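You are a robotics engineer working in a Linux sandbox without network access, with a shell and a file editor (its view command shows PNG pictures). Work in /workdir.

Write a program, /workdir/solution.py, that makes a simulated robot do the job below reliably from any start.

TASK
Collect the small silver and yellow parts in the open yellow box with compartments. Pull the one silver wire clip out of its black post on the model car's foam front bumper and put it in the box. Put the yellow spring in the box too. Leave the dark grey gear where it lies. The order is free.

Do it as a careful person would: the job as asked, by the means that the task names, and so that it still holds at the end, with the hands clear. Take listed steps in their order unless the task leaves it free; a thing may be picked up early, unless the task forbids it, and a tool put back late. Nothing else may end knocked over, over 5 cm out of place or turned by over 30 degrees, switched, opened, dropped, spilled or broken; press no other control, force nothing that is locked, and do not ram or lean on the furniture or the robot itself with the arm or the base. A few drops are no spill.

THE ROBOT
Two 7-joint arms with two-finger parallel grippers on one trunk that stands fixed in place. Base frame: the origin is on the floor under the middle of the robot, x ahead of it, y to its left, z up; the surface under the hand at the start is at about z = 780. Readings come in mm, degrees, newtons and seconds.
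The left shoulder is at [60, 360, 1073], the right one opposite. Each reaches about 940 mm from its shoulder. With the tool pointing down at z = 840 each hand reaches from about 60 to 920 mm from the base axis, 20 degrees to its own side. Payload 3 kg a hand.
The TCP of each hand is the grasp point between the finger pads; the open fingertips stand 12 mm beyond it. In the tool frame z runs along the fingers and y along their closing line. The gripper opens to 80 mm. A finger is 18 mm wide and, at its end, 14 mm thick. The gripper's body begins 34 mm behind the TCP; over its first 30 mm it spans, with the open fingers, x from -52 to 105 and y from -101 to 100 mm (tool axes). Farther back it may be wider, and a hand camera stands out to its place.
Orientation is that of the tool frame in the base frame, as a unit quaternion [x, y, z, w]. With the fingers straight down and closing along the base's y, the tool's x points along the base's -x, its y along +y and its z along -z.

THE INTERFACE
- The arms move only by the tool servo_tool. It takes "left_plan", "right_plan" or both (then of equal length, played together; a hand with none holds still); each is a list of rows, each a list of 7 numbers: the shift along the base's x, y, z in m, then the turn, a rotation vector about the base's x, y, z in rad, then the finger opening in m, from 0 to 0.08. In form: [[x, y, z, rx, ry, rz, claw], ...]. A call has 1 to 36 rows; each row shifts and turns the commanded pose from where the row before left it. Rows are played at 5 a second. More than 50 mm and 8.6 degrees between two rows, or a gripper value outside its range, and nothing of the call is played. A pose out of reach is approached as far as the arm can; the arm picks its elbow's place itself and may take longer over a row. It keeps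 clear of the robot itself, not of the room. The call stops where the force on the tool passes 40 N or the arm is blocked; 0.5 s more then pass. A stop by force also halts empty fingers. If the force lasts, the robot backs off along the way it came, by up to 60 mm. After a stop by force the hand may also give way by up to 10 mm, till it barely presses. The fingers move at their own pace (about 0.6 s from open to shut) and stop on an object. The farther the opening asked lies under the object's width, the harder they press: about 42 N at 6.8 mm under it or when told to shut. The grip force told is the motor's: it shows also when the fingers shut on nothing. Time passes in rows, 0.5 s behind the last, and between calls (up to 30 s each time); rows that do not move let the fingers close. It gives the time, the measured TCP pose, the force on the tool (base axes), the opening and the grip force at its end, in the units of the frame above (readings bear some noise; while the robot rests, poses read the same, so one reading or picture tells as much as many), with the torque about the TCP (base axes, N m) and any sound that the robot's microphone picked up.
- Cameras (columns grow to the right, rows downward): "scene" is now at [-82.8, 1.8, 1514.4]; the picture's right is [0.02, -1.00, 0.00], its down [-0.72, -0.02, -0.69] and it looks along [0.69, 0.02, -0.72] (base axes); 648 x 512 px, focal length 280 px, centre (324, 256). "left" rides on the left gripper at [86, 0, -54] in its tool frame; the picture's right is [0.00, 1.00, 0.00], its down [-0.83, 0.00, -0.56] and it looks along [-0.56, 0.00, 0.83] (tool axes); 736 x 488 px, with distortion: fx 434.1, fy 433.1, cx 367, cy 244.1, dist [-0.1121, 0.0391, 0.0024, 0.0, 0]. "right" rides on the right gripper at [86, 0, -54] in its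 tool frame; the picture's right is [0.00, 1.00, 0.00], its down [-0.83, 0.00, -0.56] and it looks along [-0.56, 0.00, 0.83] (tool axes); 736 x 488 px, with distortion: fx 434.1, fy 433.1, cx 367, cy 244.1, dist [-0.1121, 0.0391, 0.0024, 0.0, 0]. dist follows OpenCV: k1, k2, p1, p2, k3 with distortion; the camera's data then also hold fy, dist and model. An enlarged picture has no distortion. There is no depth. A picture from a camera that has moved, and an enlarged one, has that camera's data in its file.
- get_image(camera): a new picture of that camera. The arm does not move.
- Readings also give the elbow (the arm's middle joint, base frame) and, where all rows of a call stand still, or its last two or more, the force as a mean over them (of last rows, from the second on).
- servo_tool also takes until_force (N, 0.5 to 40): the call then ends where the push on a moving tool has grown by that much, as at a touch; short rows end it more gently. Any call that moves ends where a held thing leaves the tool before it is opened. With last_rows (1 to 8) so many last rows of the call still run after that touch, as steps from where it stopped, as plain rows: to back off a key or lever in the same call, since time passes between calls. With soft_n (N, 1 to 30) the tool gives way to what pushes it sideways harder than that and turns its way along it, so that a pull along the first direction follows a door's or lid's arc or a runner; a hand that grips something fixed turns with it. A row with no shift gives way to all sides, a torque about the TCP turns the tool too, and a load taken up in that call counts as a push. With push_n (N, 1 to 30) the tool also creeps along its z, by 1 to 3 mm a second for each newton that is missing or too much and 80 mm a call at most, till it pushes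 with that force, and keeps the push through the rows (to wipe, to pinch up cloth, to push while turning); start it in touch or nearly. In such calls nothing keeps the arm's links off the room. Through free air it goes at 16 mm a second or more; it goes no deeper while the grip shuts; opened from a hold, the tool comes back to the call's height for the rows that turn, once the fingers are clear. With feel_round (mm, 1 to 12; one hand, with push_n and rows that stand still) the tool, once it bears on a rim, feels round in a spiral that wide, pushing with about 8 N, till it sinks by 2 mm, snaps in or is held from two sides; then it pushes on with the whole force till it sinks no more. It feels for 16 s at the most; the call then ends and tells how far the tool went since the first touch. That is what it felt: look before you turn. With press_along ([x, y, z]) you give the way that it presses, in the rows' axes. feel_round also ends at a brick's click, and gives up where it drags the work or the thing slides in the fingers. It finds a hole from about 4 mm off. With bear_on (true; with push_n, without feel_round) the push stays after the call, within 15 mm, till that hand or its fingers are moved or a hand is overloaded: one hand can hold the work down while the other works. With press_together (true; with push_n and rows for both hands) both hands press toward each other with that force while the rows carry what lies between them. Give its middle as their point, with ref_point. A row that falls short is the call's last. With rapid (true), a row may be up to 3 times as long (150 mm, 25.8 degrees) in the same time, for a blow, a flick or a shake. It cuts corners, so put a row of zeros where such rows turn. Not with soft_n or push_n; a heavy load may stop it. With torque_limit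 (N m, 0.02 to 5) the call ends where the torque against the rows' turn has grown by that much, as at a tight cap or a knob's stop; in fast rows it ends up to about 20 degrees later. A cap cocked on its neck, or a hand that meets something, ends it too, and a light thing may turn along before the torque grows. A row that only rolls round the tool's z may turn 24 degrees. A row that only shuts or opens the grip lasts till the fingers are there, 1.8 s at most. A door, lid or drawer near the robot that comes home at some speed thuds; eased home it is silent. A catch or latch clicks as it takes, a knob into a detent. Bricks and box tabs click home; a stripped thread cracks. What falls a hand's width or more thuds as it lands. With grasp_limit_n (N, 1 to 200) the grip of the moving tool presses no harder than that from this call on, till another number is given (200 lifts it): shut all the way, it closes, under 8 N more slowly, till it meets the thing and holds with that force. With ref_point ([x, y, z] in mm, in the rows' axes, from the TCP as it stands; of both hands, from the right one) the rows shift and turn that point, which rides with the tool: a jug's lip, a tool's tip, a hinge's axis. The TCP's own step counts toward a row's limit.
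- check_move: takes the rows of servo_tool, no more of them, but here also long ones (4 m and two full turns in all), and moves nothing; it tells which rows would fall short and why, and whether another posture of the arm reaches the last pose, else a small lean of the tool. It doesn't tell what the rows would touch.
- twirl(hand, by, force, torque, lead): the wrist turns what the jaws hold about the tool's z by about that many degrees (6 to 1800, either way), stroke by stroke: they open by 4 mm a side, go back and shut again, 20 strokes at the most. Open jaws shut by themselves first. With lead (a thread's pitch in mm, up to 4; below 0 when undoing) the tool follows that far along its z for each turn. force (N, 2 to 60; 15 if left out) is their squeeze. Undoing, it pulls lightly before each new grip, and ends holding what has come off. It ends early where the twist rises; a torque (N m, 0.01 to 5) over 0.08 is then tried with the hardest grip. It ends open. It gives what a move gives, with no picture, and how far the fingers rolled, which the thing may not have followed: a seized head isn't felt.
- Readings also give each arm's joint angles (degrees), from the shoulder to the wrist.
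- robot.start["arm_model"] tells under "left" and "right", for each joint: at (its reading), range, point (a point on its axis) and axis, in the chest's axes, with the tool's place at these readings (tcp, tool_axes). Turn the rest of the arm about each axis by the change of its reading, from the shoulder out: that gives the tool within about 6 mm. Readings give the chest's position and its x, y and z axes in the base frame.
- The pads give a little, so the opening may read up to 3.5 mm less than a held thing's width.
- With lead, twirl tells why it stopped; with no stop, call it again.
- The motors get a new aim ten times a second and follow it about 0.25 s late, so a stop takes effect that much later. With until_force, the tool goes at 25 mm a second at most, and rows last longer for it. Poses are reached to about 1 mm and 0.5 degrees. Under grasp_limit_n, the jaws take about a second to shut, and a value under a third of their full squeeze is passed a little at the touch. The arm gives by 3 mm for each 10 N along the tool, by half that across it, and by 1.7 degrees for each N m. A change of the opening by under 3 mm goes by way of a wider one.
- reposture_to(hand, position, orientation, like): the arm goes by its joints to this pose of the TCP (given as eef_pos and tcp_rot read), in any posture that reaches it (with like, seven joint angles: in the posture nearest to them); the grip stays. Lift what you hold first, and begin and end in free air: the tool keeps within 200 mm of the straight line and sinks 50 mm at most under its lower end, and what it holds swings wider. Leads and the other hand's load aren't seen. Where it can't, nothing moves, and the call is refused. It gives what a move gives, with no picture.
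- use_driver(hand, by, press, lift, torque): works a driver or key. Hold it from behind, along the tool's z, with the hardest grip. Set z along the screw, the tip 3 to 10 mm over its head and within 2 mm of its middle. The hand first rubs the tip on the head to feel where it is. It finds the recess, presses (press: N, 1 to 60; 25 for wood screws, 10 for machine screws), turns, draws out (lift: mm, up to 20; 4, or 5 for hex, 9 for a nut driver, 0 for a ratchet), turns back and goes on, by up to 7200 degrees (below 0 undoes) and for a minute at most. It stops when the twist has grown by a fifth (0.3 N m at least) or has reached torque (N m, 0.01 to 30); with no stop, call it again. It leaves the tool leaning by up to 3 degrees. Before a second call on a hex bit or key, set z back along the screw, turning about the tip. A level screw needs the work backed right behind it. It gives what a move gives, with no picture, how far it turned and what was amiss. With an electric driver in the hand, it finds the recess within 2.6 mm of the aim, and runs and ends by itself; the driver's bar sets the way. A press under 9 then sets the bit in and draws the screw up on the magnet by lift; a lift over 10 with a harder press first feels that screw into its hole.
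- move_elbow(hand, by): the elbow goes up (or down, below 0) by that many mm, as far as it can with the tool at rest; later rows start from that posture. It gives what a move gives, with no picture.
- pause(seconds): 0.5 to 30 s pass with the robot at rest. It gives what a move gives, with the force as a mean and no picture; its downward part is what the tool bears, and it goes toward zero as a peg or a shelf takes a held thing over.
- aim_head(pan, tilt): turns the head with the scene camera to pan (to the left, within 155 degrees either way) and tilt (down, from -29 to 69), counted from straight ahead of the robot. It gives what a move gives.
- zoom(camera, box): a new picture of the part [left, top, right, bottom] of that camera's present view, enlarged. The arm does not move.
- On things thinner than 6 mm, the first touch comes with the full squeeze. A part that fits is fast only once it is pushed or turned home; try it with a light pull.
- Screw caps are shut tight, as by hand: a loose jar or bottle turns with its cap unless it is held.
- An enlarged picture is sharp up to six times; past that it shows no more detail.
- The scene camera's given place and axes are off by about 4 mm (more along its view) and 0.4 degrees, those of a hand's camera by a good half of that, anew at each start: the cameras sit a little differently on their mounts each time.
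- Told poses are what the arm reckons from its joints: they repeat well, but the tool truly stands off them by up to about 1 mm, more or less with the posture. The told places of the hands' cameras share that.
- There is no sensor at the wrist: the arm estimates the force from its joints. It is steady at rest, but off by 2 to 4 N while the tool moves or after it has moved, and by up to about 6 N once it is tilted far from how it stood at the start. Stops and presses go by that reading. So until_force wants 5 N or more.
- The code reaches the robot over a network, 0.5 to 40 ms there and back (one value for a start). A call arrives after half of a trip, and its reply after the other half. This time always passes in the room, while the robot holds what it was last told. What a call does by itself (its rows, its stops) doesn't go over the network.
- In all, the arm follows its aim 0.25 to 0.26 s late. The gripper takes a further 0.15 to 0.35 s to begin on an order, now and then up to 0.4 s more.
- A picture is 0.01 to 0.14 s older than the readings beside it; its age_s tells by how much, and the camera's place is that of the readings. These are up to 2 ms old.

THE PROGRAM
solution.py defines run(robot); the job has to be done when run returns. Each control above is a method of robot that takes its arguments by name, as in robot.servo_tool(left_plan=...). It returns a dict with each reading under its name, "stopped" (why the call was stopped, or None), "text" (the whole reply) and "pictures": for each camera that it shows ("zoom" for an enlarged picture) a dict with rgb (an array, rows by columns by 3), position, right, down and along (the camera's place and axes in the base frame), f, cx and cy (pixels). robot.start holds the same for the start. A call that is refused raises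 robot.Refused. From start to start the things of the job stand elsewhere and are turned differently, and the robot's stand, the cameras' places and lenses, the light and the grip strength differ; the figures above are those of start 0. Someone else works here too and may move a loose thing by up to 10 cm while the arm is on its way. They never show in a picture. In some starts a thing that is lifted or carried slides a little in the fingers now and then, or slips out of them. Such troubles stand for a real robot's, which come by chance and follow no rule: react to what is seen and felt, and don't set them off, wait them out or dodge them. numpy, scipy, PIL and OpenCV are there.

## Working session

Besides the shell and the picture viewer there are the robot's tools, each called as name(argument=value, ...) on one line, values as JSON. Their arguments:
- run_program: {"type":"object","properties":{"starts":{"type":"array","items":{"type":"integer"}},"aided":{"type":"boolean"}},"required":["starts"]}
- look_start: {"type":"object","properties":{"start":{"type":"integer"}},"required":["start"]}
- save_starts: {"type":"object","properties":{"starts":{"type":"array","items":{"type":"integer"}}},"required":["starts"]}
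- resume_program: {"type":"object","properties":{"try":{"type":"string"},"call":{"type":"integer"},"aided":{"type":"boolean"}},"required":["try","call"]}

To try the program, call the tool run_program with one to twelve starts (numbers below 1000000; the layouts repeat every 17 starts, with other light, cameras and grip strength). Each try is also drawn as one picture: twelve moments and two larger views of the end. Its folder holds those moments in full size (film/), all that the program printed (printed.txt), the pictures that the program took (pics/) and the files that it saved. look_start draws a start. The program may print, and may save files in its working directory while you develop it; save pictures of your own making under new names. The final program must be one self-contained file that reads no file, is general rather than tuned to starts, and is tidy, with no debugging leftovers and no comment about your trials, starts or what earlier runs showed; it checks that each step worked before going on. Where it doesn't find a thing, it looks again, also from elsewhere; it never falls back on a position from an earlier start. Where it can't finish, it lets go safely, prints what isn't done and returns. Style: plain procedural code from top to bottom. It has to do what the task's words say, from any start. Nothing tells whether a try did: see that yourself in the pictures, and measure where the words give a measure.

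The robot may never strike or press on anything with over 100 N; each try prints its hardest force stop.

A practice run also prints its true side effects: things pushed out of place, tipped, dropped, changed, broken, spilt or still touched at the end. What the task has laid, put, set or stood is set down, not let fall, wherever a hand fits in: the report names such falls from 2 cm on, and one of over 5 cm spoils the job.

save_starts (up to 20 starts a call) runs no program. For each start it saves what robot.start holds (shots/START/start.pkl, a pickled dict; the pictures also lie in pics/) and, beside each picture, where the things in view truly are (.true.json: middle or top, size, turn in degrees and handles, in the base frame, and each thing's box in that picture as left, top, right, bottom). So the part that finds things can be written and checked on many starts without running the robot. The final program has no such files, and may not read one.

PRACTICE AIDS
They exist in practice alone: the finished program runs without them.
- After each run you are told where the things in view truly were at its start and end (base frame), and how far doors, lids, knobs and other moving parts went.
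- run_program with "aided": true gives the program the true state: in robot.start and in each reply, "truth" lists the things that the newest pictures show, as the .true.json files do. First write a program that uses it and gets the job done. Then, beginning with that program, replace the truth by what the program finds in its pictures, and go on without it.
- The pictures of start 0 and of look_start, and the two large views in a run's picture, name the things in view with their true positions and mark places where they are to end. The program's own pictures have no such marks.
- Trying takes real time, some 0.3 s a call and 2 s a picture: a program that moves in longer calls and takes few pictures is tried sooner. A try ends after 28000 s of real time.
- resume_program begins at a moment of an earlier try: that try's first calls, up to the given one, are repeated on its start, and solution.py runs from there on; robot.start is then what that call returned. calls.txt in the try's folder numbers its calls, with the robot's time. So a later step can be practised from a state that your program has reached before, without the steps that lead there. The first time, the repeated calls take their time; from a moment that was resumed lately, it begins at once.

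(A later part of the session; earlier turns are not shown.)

View /workdir/v/scenes0.png

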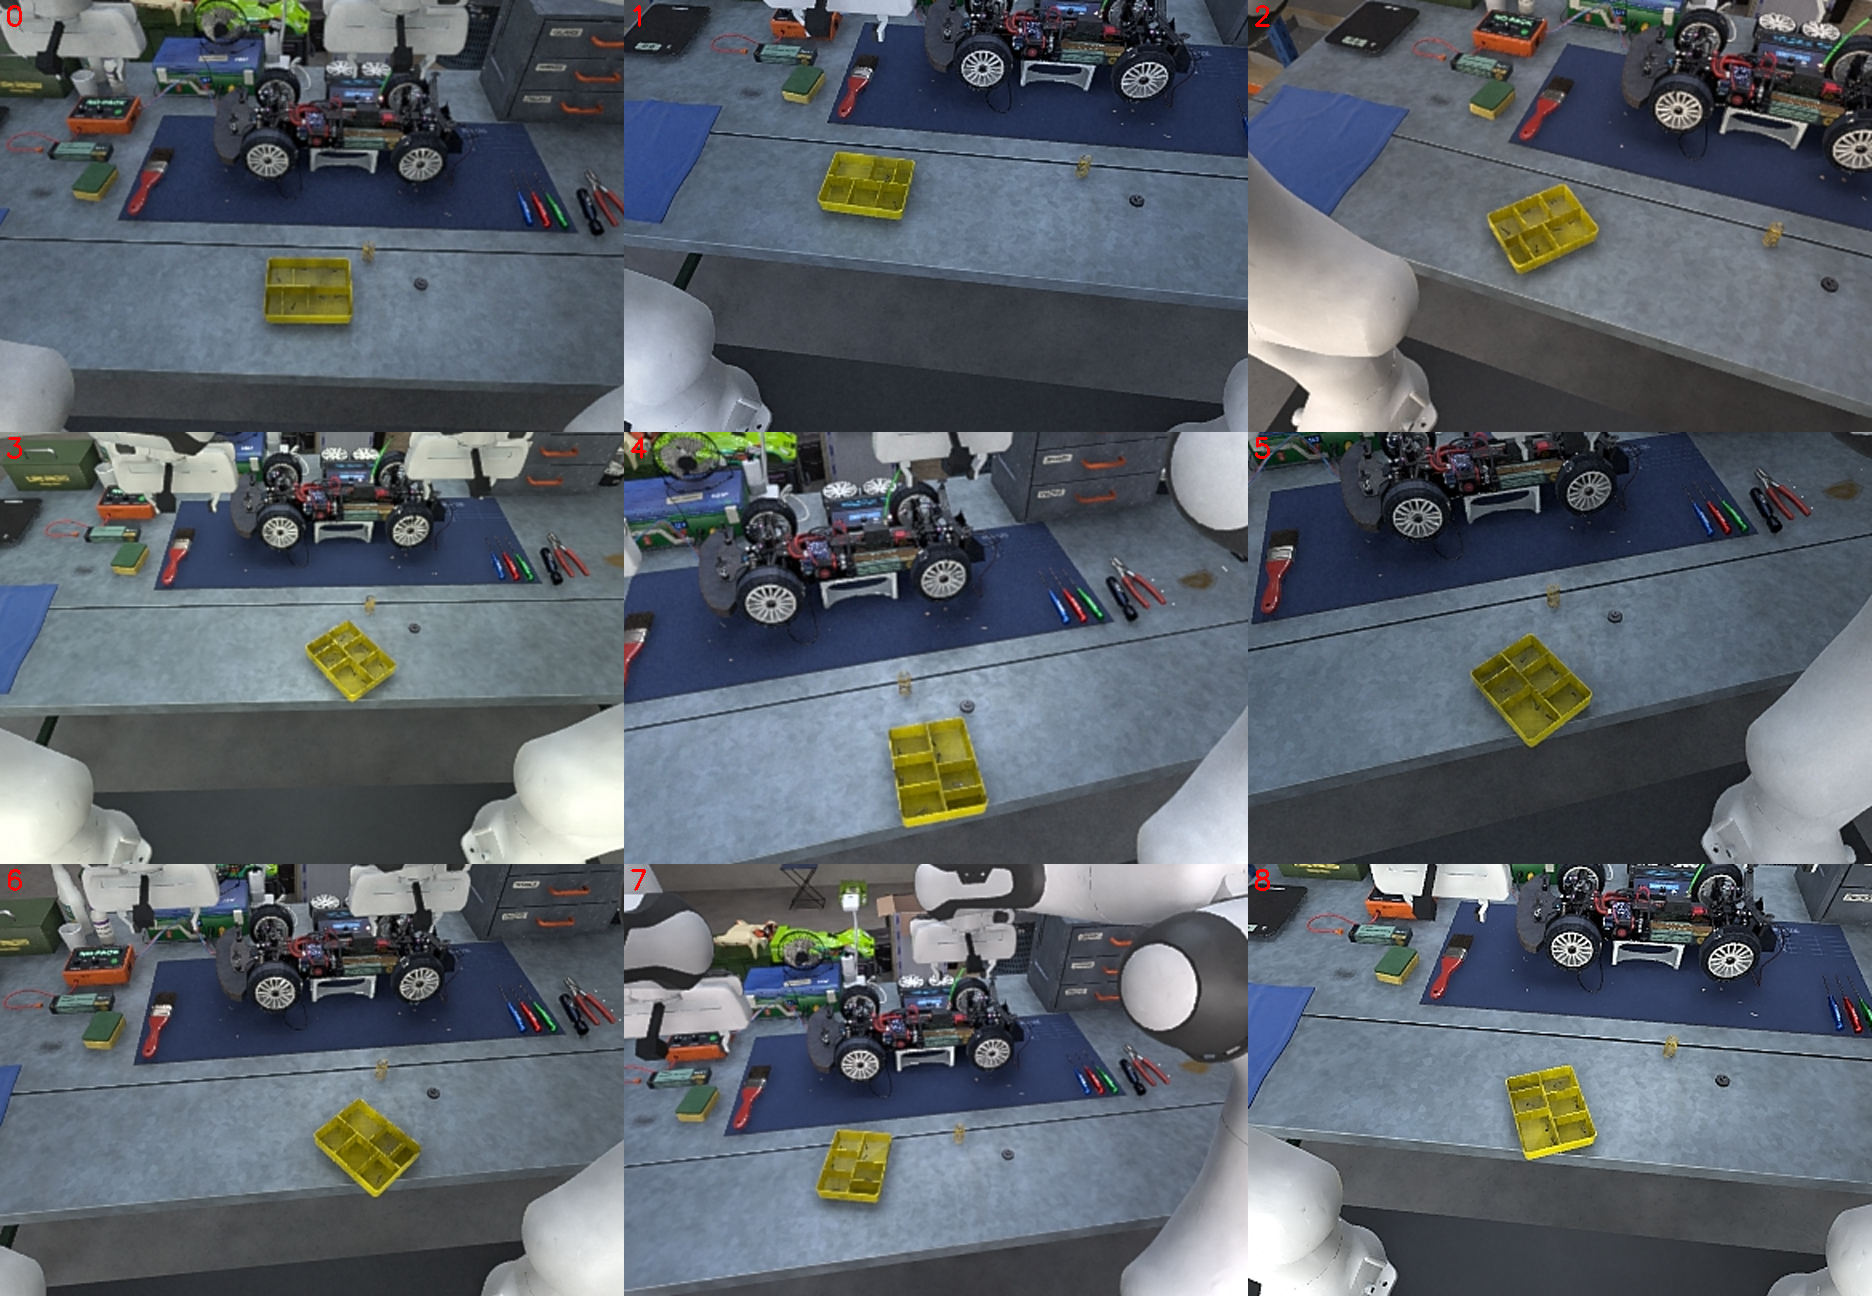

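View /workdir/v/scenes1.png

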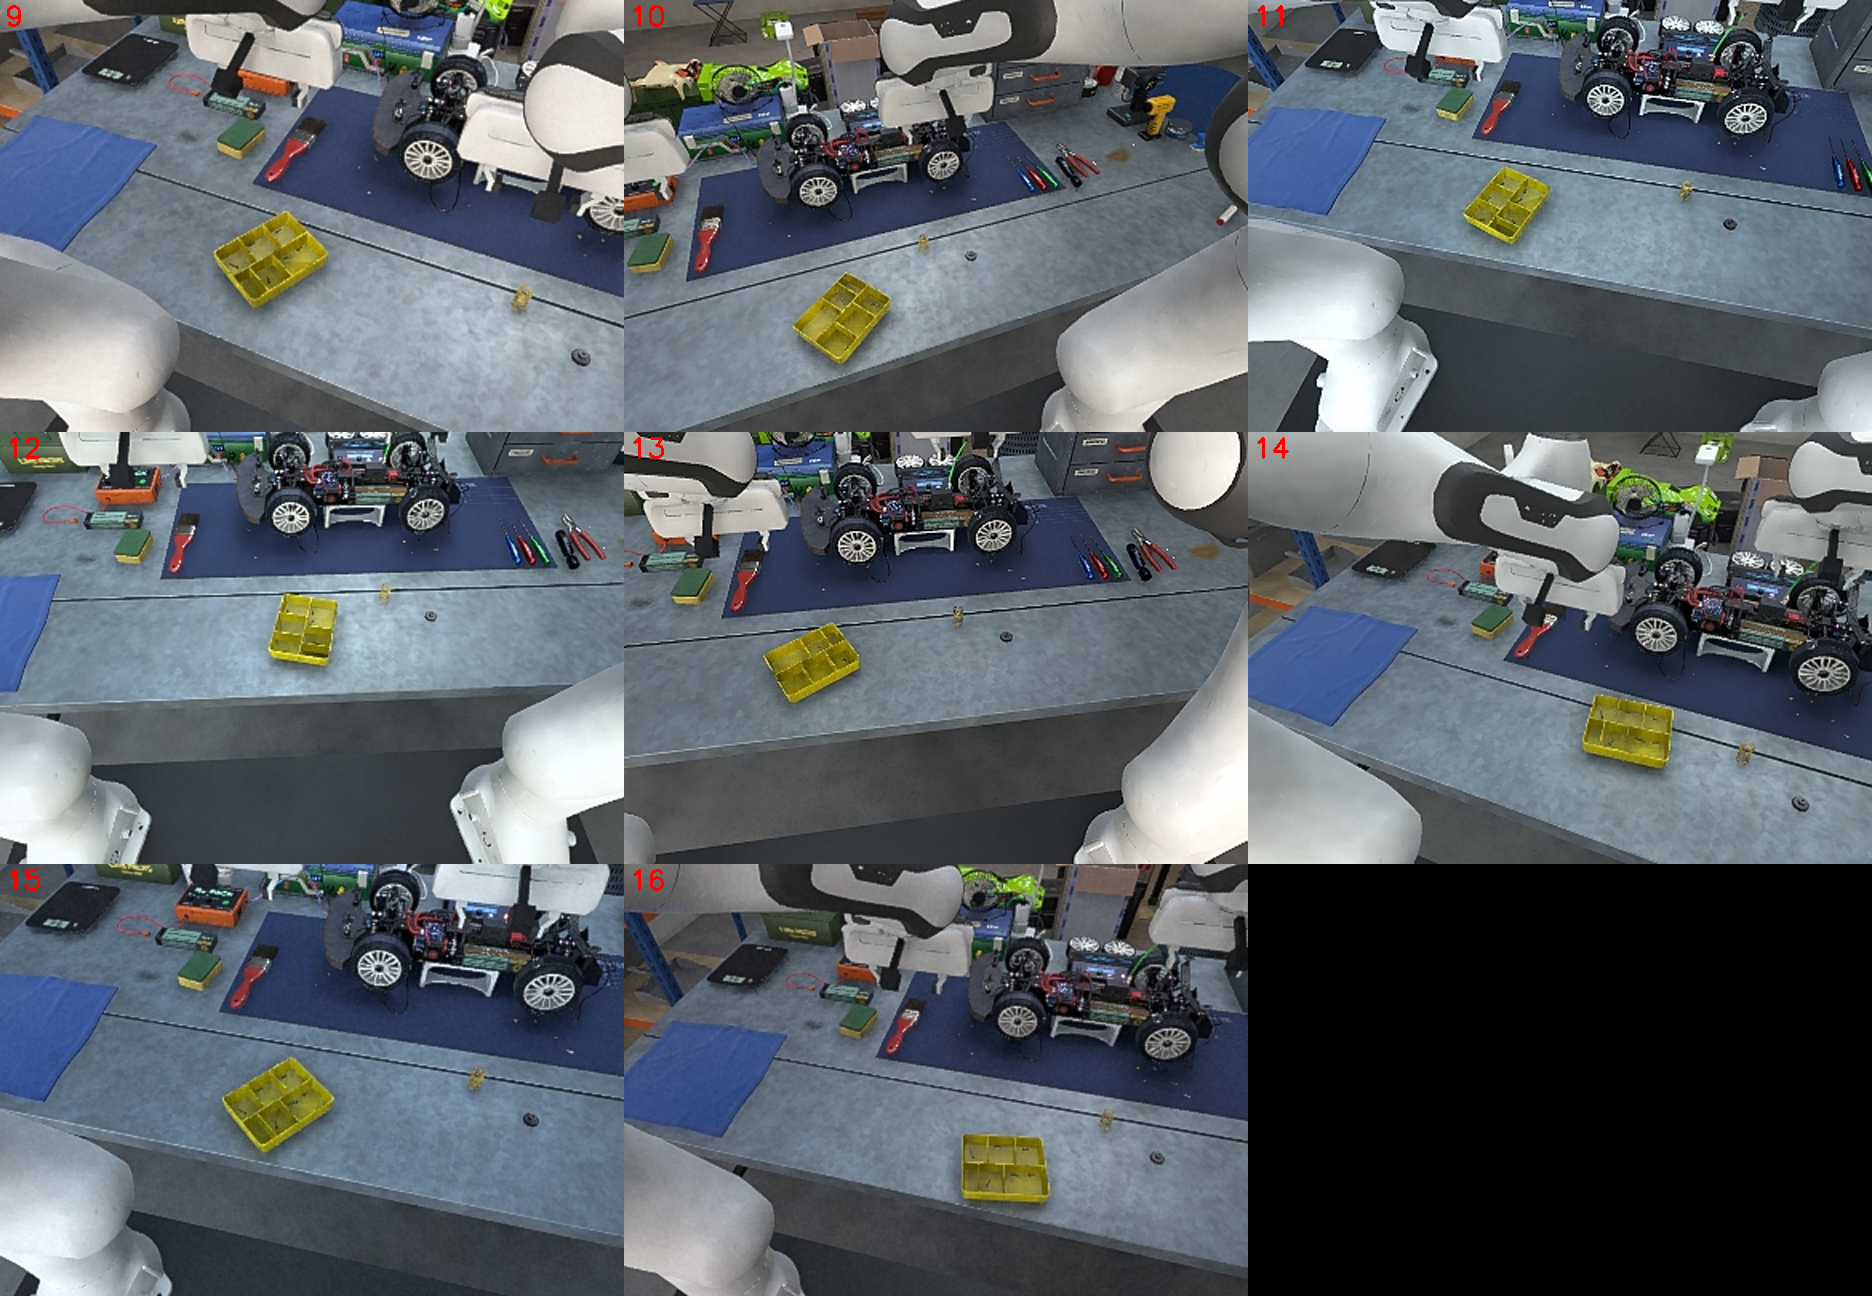

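```bash
cd /workdir; cat > lib0.py <<'EOF'
import numpy as np, cv2, pickle
from scipy.spatial.transform import Rotation as Rot
DOWN = Rot.from_quat([0,1,0,0])
CAM_AT = np.array([86.,0,-54])
class S: last=None
def pose(hand):
    return np.array(S.last[hand+'_eef_pos'],float), Rot.from_quat(S.last[hand+'_tcp_rot'])
def rows_to(p0,r0,p1,r1,w,step=45,ang=8):
    d=np.asarray(p1,float)-p0; rv=(r1*r0.inv()).as_rotvec()
    n=int(max(1,np.ceil(np.linalg.norm(d)/step),np.ceil(np.degrees(np.linalg.norm(rv))/ang)))
    return [list(d/n/1000)+list(rv/n)+[w/1000]]*n
def go(robot,hand,p,r,w,step=45,ang=8,**kw):
    p0,r0=pose(hand)
    rows=rows_to(p0,r0,p,r,w,step,ang)
    for i in range(0,len(rows),36):
        S.last=robot.servo_tool(**{hand+'_plan':rows[i:i+36]},**kw)
        if S.last['stopped']: print('STOP',S.last['stopped']); break
    p1,r1=pose(hand)
    print('go',hand,np.round(p,1),'->',p1,'rot err',round(np.degrees((r*r1.inv()).magnitude()),2),'F',S.last[hand+'_wrist_force'],'w',S.last[hand+'_width'],S.last[hand+'_grasp_force'],S.last[hand+'_joint angles'])
    return S.last
def ori(yaw=0,pitch=0,roll=0):
    # pitch>0: fingers lean to point toward +x (before yaw)
    return Rot.from_euler('z',yaw,degrees=True)*Rot.from_euler('y',-pitch,degrees=True)*Rot.from_euler('x',roll,degrees=True)*DOWN
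def view_pose(target,r,dist):
    along=r.apply([-0.5628,0,0.8266])
    return np.asarray(target,float)-along*dist-r.apply(CAM_AT)
def zoom_at(robot,cam,pic,P,half):
    d=np.asarray(P,float)-pic['position']
    u=pic['cx']+pic['f']*(d@pic['right'])/(d@pic['along']); v=pic['cy']+pic['f']*(d@pic['down'])/(d@pic['along'])
    return robot.zoom(camera=cam,box=[int(u-half*1.5),int(v-half),int(u+half*1.5),int(v+half)])
EOF
cat > exp1.py <<'EOF'
def run(robot):
    S.last=robot.start
    T={t['name']:t for t in robot.start['truth']}
    c=np.array(T['body clip']['centre'])
    keep={}
    for i,(yaw,pitch,dist) in enumerate([(0,0,190),(0,-30,190),(0,25,200),(-45,0,190),(-90,0,190),(-90,25,230)]):
        r=ori(yaw,pitch)
        p=view_pose(c,r,dist)
        print('tcp rel',p-c)
        if p[2]<975: 
            p=view_pose(c,r,dist+60)
        g=go(robot,'left',p,r,80)
        if i==0: print(g['text'],list(g.keys()),list(g['pictures'].keys()))
        pic=robot.get_image(camera='left')['pictures']['left']
        z=zoom_at(robot,'left',pic,c,50)
        if i==0: print(z['text'],{k:(v if k!='rgb' else v.shape) for k,v in z['pictures']['zoom'].items()})
    go(robot,'left',[500,350,1100],ori(),80)
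    for name,half in (('shock spring',60),('parts tray',160)):
        c=np.array(T[name]['centre'])
        for pitch in (-33,0):
            r=ori(0,pitch)
            go(robot,'right',view_pose(c,r,280),r,80)
            pic=robot.get_image(camera='right')['pictures']['right']
            zoom_at(robot,'right',pic,c,half)
EOF
cat lib0.py exp1.py > solution.py
```

```text
(no output)
```

run_program(starts=[0], aided=true)

```text
start 0: the program ran to its end; ended at 23 s after 31 calls; force stops 0; side effects: none; picture: runs/002_start0/film.png
truly, at the start (base frame, mm): front left body pad middle [740.0, 187.0, 922.0], turned to -0.0 degrees (shut -12.0, open 12.0); body clip middle [736.0, 187.0, 912.0], turned -90.0 degrees; parts tray middle [382.0, 7.0, 795.0], turned -89.0 degrees; shock spring middle [470.0, -110.0, 802.0], turned -90.0 degrees; rear left body pad middle [700.0, -284.0, 955.0], turned to -0.0 degrees (shut -12.0, open 12.0); rear left wheel nut middle [650.0, -226.0, 880.0], turned -90.0 degrees; rear left wheel hub middle [662.0, -226.0, 880.0], turned to 0.0 degrees (shut 0.0, open 360.0); rear left wheel middle [672.0, -226.0, 880.0], turned -90.0 degrees; rear left tyre warmer middle [671.0, -226.0, 879.0], turned -90.0 degrees; black battery plug middle [738.0, -54.0, 888.0], turned -90.0 degrees; black battery lead middle [786.0, -31.0, 923.0]; left battery strap middle [753.0, -115.0, 881.0], turned to -0.0 degrees (shut 0.0, open 100.0); motor fan rotor middle [729.0, 0.0, 876.0], turned to 0.0 degrees (shut 0.0, open 360.0); dusting brush middle [680.0, 390.0, 791.0], turned -4.0 degrees; battery pack middle [753.0, -120.0, 867.0], turned -90.0 degrees; front left wheel nut middle [650.0, 104.0, 880.0],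 turned -90.0 degrees
truly, at the end (base frame, mm): front left body pad middle [740.0, 187.0, 922.0], turned to -0.0 degrees (shut -12.0, open 12.0); body clip middle [736.0, 187.0, 912.0], turned -90.0 degrees; parts tray middle [382.0, 7.0, 795.0], turned -89.0 degrees; shock spring middle [470.0, -110.0, 802.0], turned -90.0 degrees; socket screw middle [352.0, 34.0, 786.0], turned -23.0 degrees; socket screw middle [372.0, -18.0, 786.0], turned 72.0 degrees; socket screw middle [376.0, -49.0, 786.0], turned -73.0 degrees; socket screw middle [413.0, 67.0, 786.0], turned 22.0 degrees; socket screw middle [435.0, 15.0, 786.0], turned 93.0 degrees; socket screw middle [433.0, -42.0, 786.0], turned -84.0 degrees; pinion gear middle [410.0, -210.0, 787.0], turned -90.0 degrees; dusting brush middle [680.0, 390.0, 791.0], turned -4.0 degrees; leaf crumb middle [621.0, 200.0, 784.0], turned -112.0 degrees; front left wheel middle [672.0, 104.0, 880.0], turned -90.0 degrees; front left tyre warmer middle [672.0, 104.0, 879.0], turned -90.0 degrees; front left steering knuckle middle [682.0, 104.0, 882.0], turned to 0.0 degrees (shut -18.0, open 18.0)
truly, parts that move: front left body pad turns from -12 (shut) to 12 (open) degrees: -0 at the start, -0 to -0 on the way, -0 at the end; rear left body pad turns from -12 (shut) to 12 (open) degrees: -0 at the start, -0 to -0 on the way, -0 at the end; rear left wheel hub turns from 0 (shut) to 360 (open) degrees: 0 at the start, 0 to 0 on the way, 0 at the end; left battery strap turns from 0 (shut) to 100 (open) degrees: -0 at the start, -0 to -0 on the way, -0 at the end; motor fan rotor turns from 0 (shut) to 360 (open) degrees: 0 at the start, 0 to 0 on the way, 0 at the end; middle body pad turns from -4 (shut) to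 44 (open) degrees: -0 at the start, -0 to -0 on the way, -0 at the end; front left steering knuckle turns from -18 (shut) to 18 (open) degrees: 0 at the start, 0 to 0 on the way, 0 at the end; front left wheel hub turns from 0 (shut) to 360 (open) degrees: -0 at the start, -0 to -0 on the way, -0 at the end
xes: [[1.0, 0.0, 0.0], [0.0, 1.0, 0.0], [0.0, 0.0, 1.0]]
head pan, tilt: [1.3, 46.2] ['stopped', 'text', 'clock', 'left_eef_pos', 'left_tcp_rot', 'left_wrist_force', 'left_wrist_torque', 'left_width', 'left_grasp_force', 'left_joint angles', 'left_elbow', 'right_eef_pos', 'right_tcp_rot', 'right_wrist_force', 'right_wrist_torque', 'right_width', 'right_grasp_force', 'right_joint angles', 'right_elbow', "left joints allow a turn about the tool's z of", 'chest position', 'chest axes', 'head pan, tilt', 'truth', 'pictures'] []
4.83 times; it has an f, cx and cy of its own {'position': array([ 628.9,  188.2, 1070.7]), 'right': array([1.e-03, 1.e+00, 5.e-04]), 'down': array([ 0.8265, -0.0011,  0.5629]), 'along': array([ 5.629e-01, -1.000e-04, -8.265e-01]), 'f': 2096.3, 'cx': 382.5, 'cy': 253.8, 'age_s': 0.015, 'rgb': (486, 736, 3)}
tcp rel [33.39935625  0.         99.71338196]
go left [ 769.4  187.  1011.7] -> [ 751.5  187.6 1013.5] rot err 9.97 F [0.5, 0.0, -0.5] w 80.0 0.0 [8.9, 58.3, 10.2, 34.2, -3.3, 107.2, 15.5]
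tcp rel [-71.11739972   0.          89.66544182]
go left [ 664.9  187.  1001.7] -> [ 665.1  185.1 1000.1] rot err 0.26 F [0.7, -1.5, 0.6] w 80.0 0.0 [9.9, 10.4, 6.1, 124.4, -21.0, 22.4, 33.4]
tcp rel [-14.80115914  14.80115914 103.054     ]
go left [ 721.2  201.8 1015.1] -> [ 721.1  202.9 1014.4] rot err 0.34 F [-0.2, -0.4, -0.4] w 80.0 0.2 [0.2, 26.7, 15.8, 90.9, -7.5, 63.6, -27.4]
tcp rel [  0.     20.932 103.054]
go left [ 736.   207.9 1015.1] -> [ 736.2  207.  1015.8] rot err 0.48 F [-0.4, -0.2, -0.8] w 80.0 0.1 [-4.6, 29.9, 21.8, 87.0, -12.2, 65.2, -70.4]
tcp rel [  0.          96.89958805 105.00457559]
go left [ 736.   283.9 1017. ] -> [ 736.   282.6 1016.8] rot err 0.41 F [1.1, -0.1, -1.1] w 80.0 0.1 [-25.6, 29.3, 31.8, 93.2, 12.0, 60.5, -93.2]
go left [ 500  350 1100] -> [ 499.7  350.8 1099.6] rot err 0.38 F [0.2, -0.8, -0.5] w 80.0 0.0 [-28.9, -22.5, 27.4, 135.2, 11.3, 65.5, -7.8]
go right [ 506.6 -110.   989.8] -> [ 507.1 -109.3  990.7] rot err 0.16 F [0.3, -1.0, 0.6] w 80.0 0.0 [19.7, 17.1, 4.9, 106.3, 11.9, 87.1, 21.0]
go right [ 398.4 -110.   979.4] -> [ 398.9 -110.8  978.1] rot err 0.26 F [0.9, -1.7, 0.2] w 80.0 0.1 [25.3, -14.4, 11.2, 149.3, 4.0, 44.8, 33.1]
go right [418.6   7.  982.8] -> [417.6   7.2 983.5] rot err 0.54 F [-0.9, -1.8, -0.8] w 80.0 0.0 [27.1, 15.0, 12.4, 111.4, 16.9, 80.6, 32.8]
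go right [310.4   7.  972.4] -> [311.1   7.3 971.5] rot err 0.38 F [2.3, -1.7, -1.0] w 80.0 0.0 [34.9, -9.9, 20.9, 145.4, 5.2, 43.7, 51.7]
```

```bash
cd /workdir; ls runs/002_start0 runs/002_start0/*/; head -c 2500 runs/002_start0/printed.txt; cat runs/002_start0/calls.txt | head -20
```

```text
runs/002_start0:
calls.txt
film
film.png
pics
printed.txt
solution.py

runs/002_start0/film/:
00_0s.png
01_0s.png
02_7s.png
03_7s.png
04_7s.png
05_13s.png
06_13s.png
07_18s.png
08_18s.png
09_18s.png
10_23s.png
11_23s.png

runs/002_start0/pics/:
000_left.json
000_left.png
000_right.json
000_right.png
000_scene.json
000_scene.png
002_left.json
002_left.png
003_zoom.json
003_zoom.png
005_left.json
005_left.png
006_zoom.json
006_zoom.png
009_left.json
009_left.png
010_zoom.json
010_zoom.png
012_left.json
012_left.png
013_zoom.json
013_zoom.png
015_left.json
015_left.png
016_zoom.json
016_zoom.png
019_left.json
019_left.png
020_zoom.json
020_zoom.png
024_right.json
024_right.png
025_zoom.json
025_zoom.png
027_right.json
027_right.png
028_zoom.json
028_zoom.png
030_right.json
030_right.png
031_zoom.json
031_zoom.png
033_right.json
033_right.png
034_zoom.json
034_zoom.png
tcp rel [-20.932   0.    103.054]
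go left [ 715.1  187.  1015.1] -> [ 715.   188.1 1016.1] rot err 0.0 F [-0.2, -0.9, -0.5] w 80.0 0.0 [5.6, 25.6, 10.8, 91.7, -5.2, 63.2, 17.8]
clock: 2.5
left_eef_pos: [715.0, 188.1, 1016.1]
left_tcp_rot: [0.0, 1.0, 0.0, 0.0]
left_wrist_force: [-0.2, -0.9, -0.5]
left_wrist_torque: [0.06, -0.02, 0.04]
left_width: 80.0
left_grasp_force: 0.0
left_joint angles: [5.6, 25.6, 10.8, 91.7, -5.2, 63.2, 17.8]
left_elbow: [267.0, 323.9, 1323.0]
right_eef_pos: [543.4, -108.0, 1164.3]
right_tcp_rot: [-0.001, 1.0, 0.0, 0.0]
right_wrist_force: [1.2, -1.4, 1.3]
right_wrist_torque: [0.16, 0.16, -0.08]
right_width: 80.0
right_grasp_force: 0.1
right_joint angles: [22.1, -3.2, 5.3, 108.5, 0.3, 74.6, 27.3]
right_elbow: [117.1, -328.9, 1392.9]
left joints allow a turn about the tool's z of: [250.0, -110.0]
chest position: [-0.0, -0.1, 1073.1]
chest axes: [[1.0, 0.0, 0.0], [0.0, 1.0, 0.0], [0.0, 0.0, 1.0]]
head pan, tilt: [1.3, 46.2] ['stopped', 'text', 'clock', 'left_eef_pos', 'left_tcp_rot', 'left_wrist_force', 'left_wrist_torque', 'left_width', 'left_grasp_force', 'left_joint angles', 'left_elbow', 'right_eef_pos', 'right_tcp_rot', 'right_wrist_force', 'right_wrist_torque', 'right_width', 'right_grasp_force', 'right_joint angles', 'right_elbow', "left joints allow a turn about the tool's z of", 'chest position', 'chest axes', 'head pan, tilt', 'truth', 'pictures'] []
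4.83 times; it has an f, cx and cy of its own {'position': array([ 628.9,  188.2, 1070.7]), 'right': array([1.e-03, 1.e+00, 5.e-04]), 'down': array([ 0.8265, -0.0011,  0.5629]), 'along': array([ 5.629e-01, -1.000e-04, -8.265e-01]), 'f': 2096.3, 'cx': 382.5, 'cy': 253.8, 'age_s': 0.015, 'rgb': (486, 736, 3)}
tcp rel [33.39935625  0.         99.71338196]
go left [ 769.4  187.  1011.7] -> [ 751.5  187.6 1013.5] rot err 9.97 F [0.5, 0.0, -0.5] w 80.0 0.0 [8.9, 58.3, 10.2, 34.2, -3.3, 107.2, 15.5]
tcp rel [-71.11739972   0.          89.66544182]
go left [ 664.9  187.  1001.7] -> [ 665.1  185.1 1000.1] rot err 0.26 F [0.7, -1.5, 0.6] w 80.0 0.0 [9.9, 10.4, 6.1, 124.4, -21.0, 22.4, 33.4]
tcp rel [-14.80115914  14.80115914 103.054     ]
go left [ 721.2  201.8 1015.1] -> [ 721.1  202.9 1014.4] rot err 0.34 F [-0.2, -0.4, -0.4] w 80.0 0.2 [0.2, 26.7, 15.8, 90.9, -7.5, 63.6, -27.4]
tcp rel [  0.     20.932 103.054]
go left [ 736.   207.9 1015.1] -> [ 736.2  207.  1015.8] rot err 0.48 F [-0.4, -0.2, -0.8] w 80.0 0.1 [-4.6, 29.9, 21.8, 87.0, -12.2, 65.2, -70.4]
tcp rel [  0.          96.8995881 2.5 s servo_tool
2 2.5 s get_image
3 2.6 s zoom
4 4.1 s servo_tool
5 4.1 s get_image
6 4.2 s zoom
7 7.0 s servo_tool
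8 7.0 s get_image
9 7.0 s zoom
10 8.9 s servo_tool
11 9.0 s get_image
12 9.0 s zoom
13 10.7 s servo_tool
14 10.7 s get_image
15 10.8 s zoom
16 12.8 s servo_tool
17 12.8 s get_image
18 12.9 s zoom
19 16.7 s servo_tool
20 18.2 s servo_tool
```

```bash
cd /workdir; cat > mont.py <<'EOF'
import sys,cv2,numpy as np,os
out=sys.argv[1]; cols=int(sys.argv[2]); sc=float(sys.argv[3]); fs=sys.argv[4:]
ims=[]
for f in fs:
    im=cv2.imread(f); 
    h,w=im.shape[:2]; k=min(736*sc/w,488*sc/h)
    im=cv2.resize(im,(int(w*k),int(h*k)),interpolation=cv2.INTER_AREA if k<1 else cv2.INTER_CUBIC)
    c=np.zeros((int(488*sc)+1,int(736*sc)+1,3),np.uint8); c[:im.shape[0],:im.shape[1]]=im
    lab='/'.join(f.split('/')[-3::2]) if f.count('/')>=2 else f
    cv2.putText(c,lab,(3,14),0,0.45,(0,255,255),1); ims.append(c)
while len(ims)%cols: ims.append(ims[0]*0)
cv2.imwrite(out,np.vstack([np.hstack(ims[i:i+cols]) for i in range(0,len(ims),cols)]))
EOF
P=runs/002_start0/pics; python3 mont.py v/a.png 2 1 $P/003_zoom.png $P/006_zoom.png $P/010_zoom.png $P/013_zoom.png $P/016_zoom.png $P/020_zoom.png; python3 mont.py v/b.png 2 1 $P/025_zoom.png $P/028_zoom.png $P/031_zoom.png $P/034_zoom.png $P/002_left.png $P/019_left.png
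```

```text
(no output)
```

View /workdir/v/a.png

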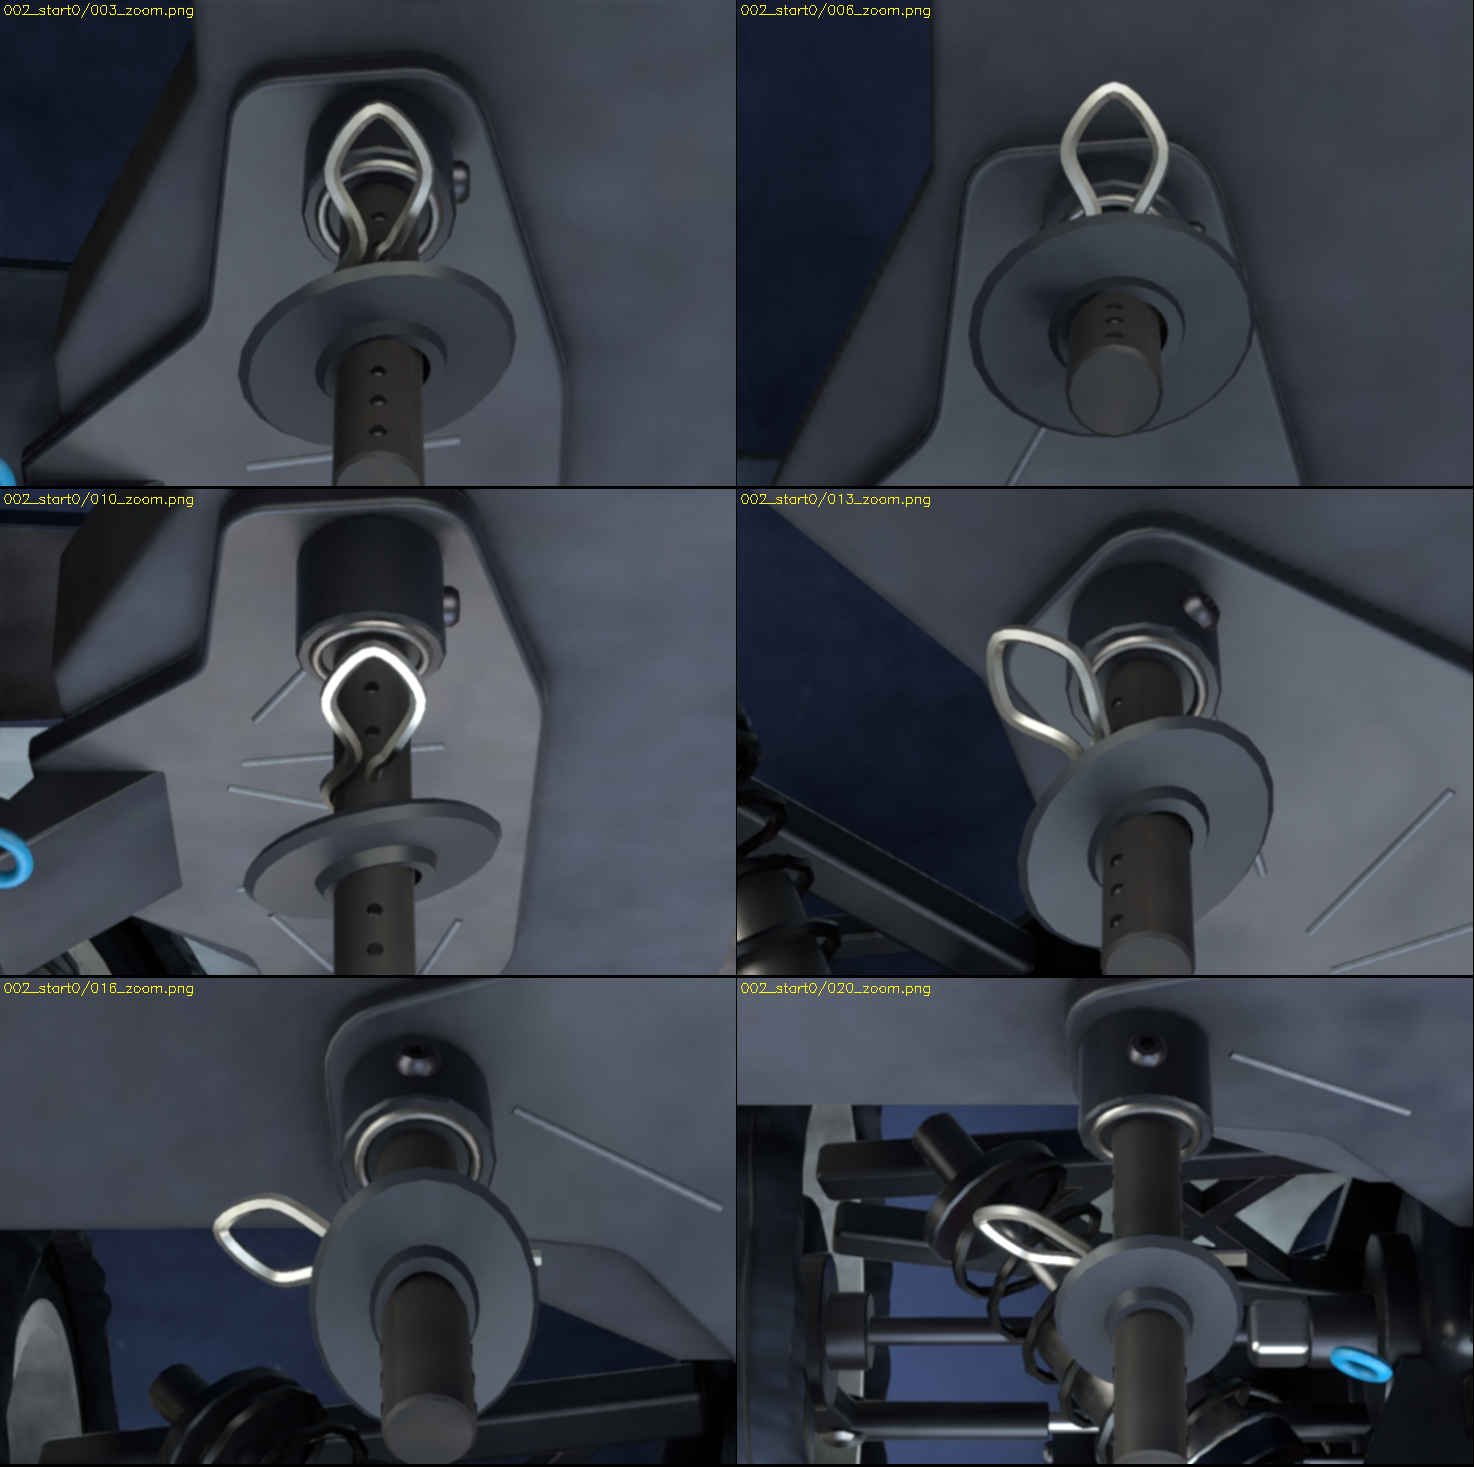

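View /workdir/v/b.png

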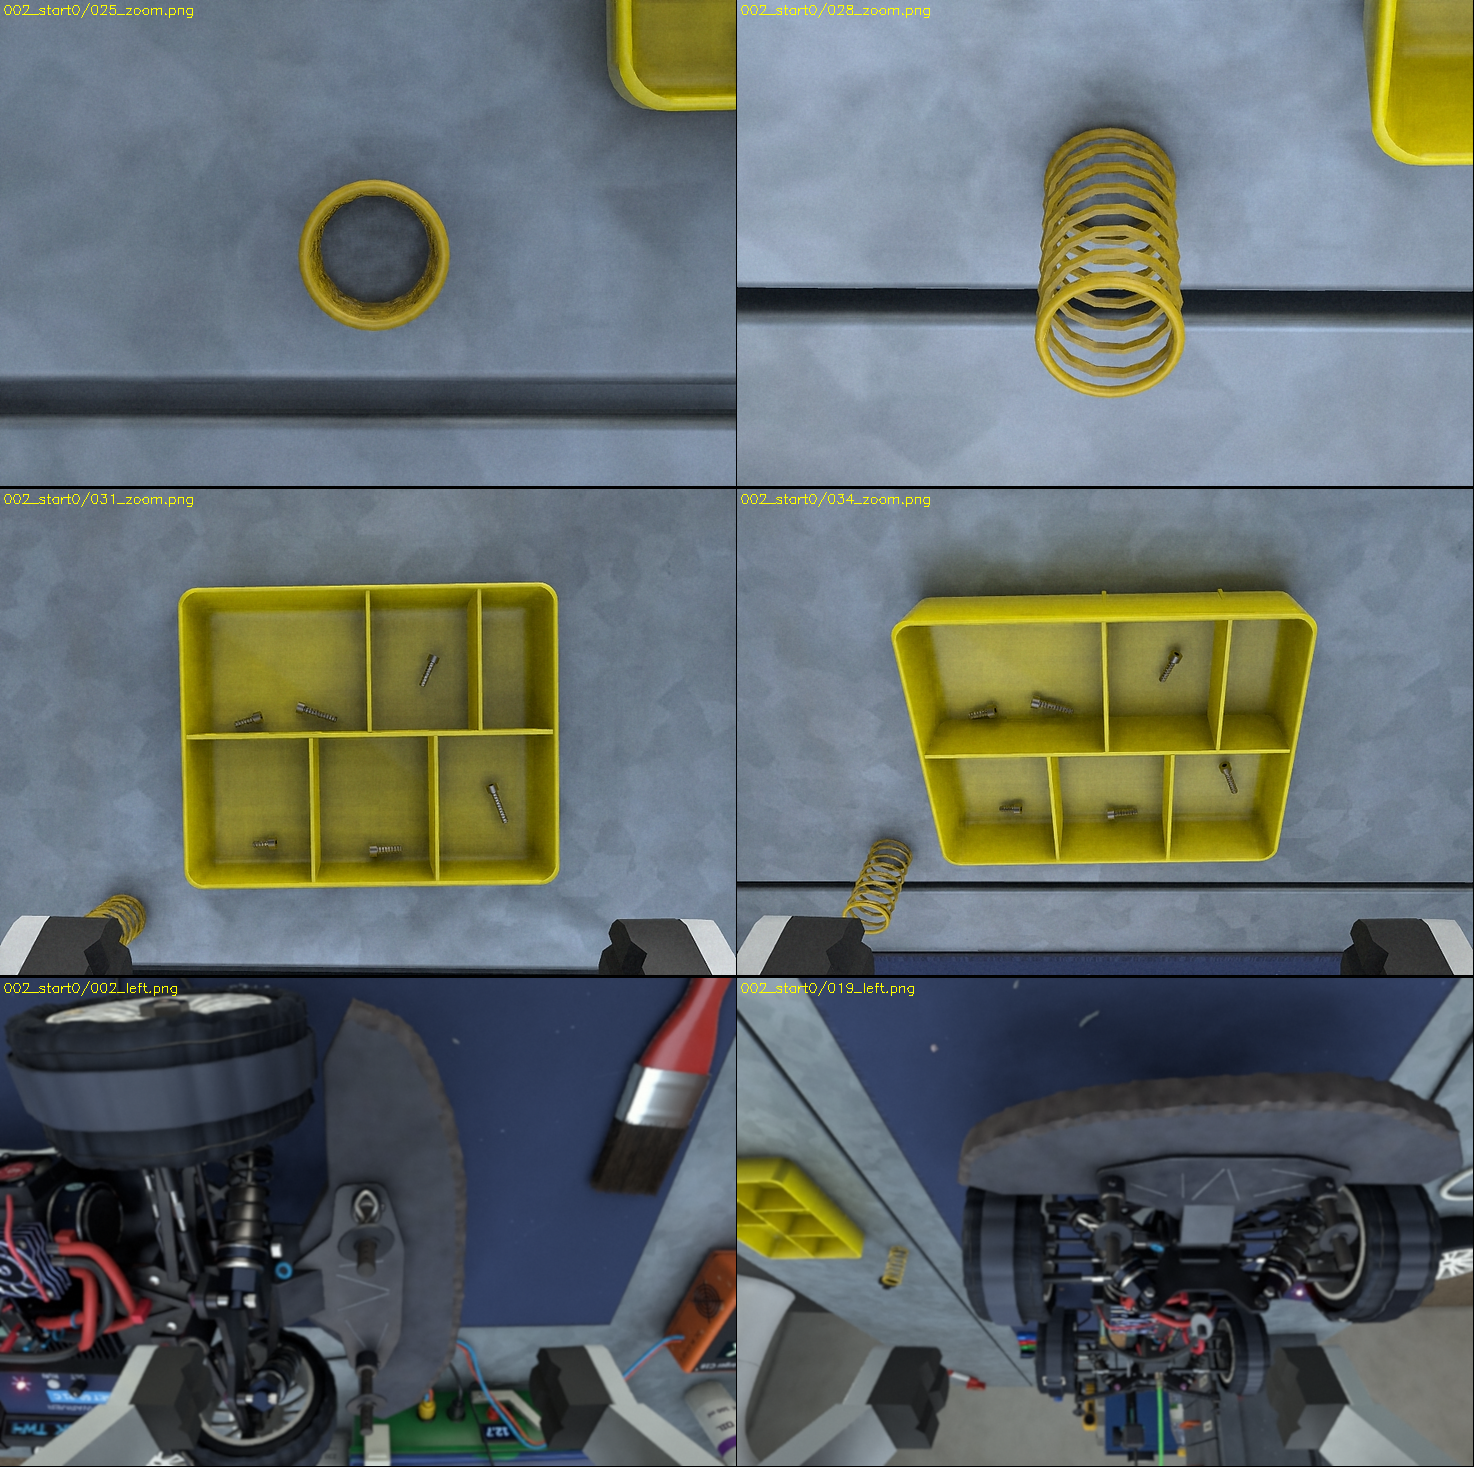

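```bash
cd /workdir; cat > tri.py <<'EOF'
import json,numpy as np,cv2
def cam(f):
    d=json.load(open(f)); 
    for k in ('position','right','down','along'): d[k]=np.array(d[k])
    return d
def ray(c,u,v):
    if 'dist' in c:
        K=np.array([[c['f'],0,c['cx']],[0,c.get('fy',c['f']),c['cy']],[0,0,1]])
        x,y=cv2.undistortPoints(np.array([[[u,v]]],float),K,np.array(c['dist'],float))[0,0]
    else: x,y=(u-c['cx'])/c['f'],(v-c['cy'])/c['f']
    d=c['along']+x*c['right']+y*c['down']; return d/np.linalg.norm(d)
def tri(obs):
    A=np.zeros((3,3));b=np.zeros(3)
    for c,u,v in obs:
        d=ray(c,u,v);M=np.eye(3)-np.outer(d,d);A+=M;b+=M@c['position']
    P=np.linalg.solve(A,b)
    return P.round(2),[round(float(np.linalg.norm(np.cross(P-c['position'],ray(c,u,v)))),2) for c,u,v in obs]
EOF
python3 -c "
from tri import *
P='runs/002_start0/pics/'
C={k:cam(P+k+'_zoom.json') for k in ['003','006','010','013','016','020']}
print('tip',tri([(C['003'],379,107),(C['006'],377,88),(C['010'],373,163)]))
print('tip all',tri([(C['003'],379,107),(C['006'],377,88),(C['010'],373,163),(C['013'],261,148),(C['016'],219,250),(C['020'],243,240)]))
print('wide -y',tri([(C['003'],330,175),(C['006'],329,153),(C['010'],327,213)]))
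print('wide +y',tri([(C['003'],428,175),(C['006'],426,153),(C['010'],420,213)]))
print('neck -y',tri([(C['003'],361,243),(C['010'],356,270)]))
print('hole',tri([(C['003'],378,372),(C['006'],378,306),(C['010'],374,421)]))
print('pad near top',tri([(C['003'],379,276),(C['006'],377,225),(C['010'],373,330)]))
print('pad near bottom',tri([(C['003'],379,262),(C['006'],377,215),(C['010'],373,313)]))
print('post top',tri([(C['006'],377,393),(C['016'],428,455)]))
"
P=runs/002_start0/pics; python3 mont.py v/a.png 2 1.2 $P/005_left.png $P/009_left.png $P/012_left.png $P/015_left.png
```

```text
tip (array([721.66, 187.66, 911.76]), [0.23, 0.04, 0.25])
tip all (array([721.99, 187.45, 911.64]), [0.52, 0.36, 0.06, 0.32, 0.62, 0.35])
wide -y (array([727.24, 183.42, 913.69]), [0.19, 0.11, 0.2])
wide +y (array([727.2 , 191.98, 913.77]), [0.27, 0.09, 0.26])
neck -y (array([732.81, 186.07, 916.43]), [0.2, 0.2])
hole (array([736.38, 187.66, 930.34]), [0.18, 0.15, 0.26])
pad near top (array([731.23, 187.64, 923.68]), [0.25, 0.08, 0.29])
pad near bottom (array([730.75, 187.65, 922.2 ]), [0.26, 0.09, 0.29])
post top (array([740.13, 187.59, 942.03]), [0.32, 0.32])
```

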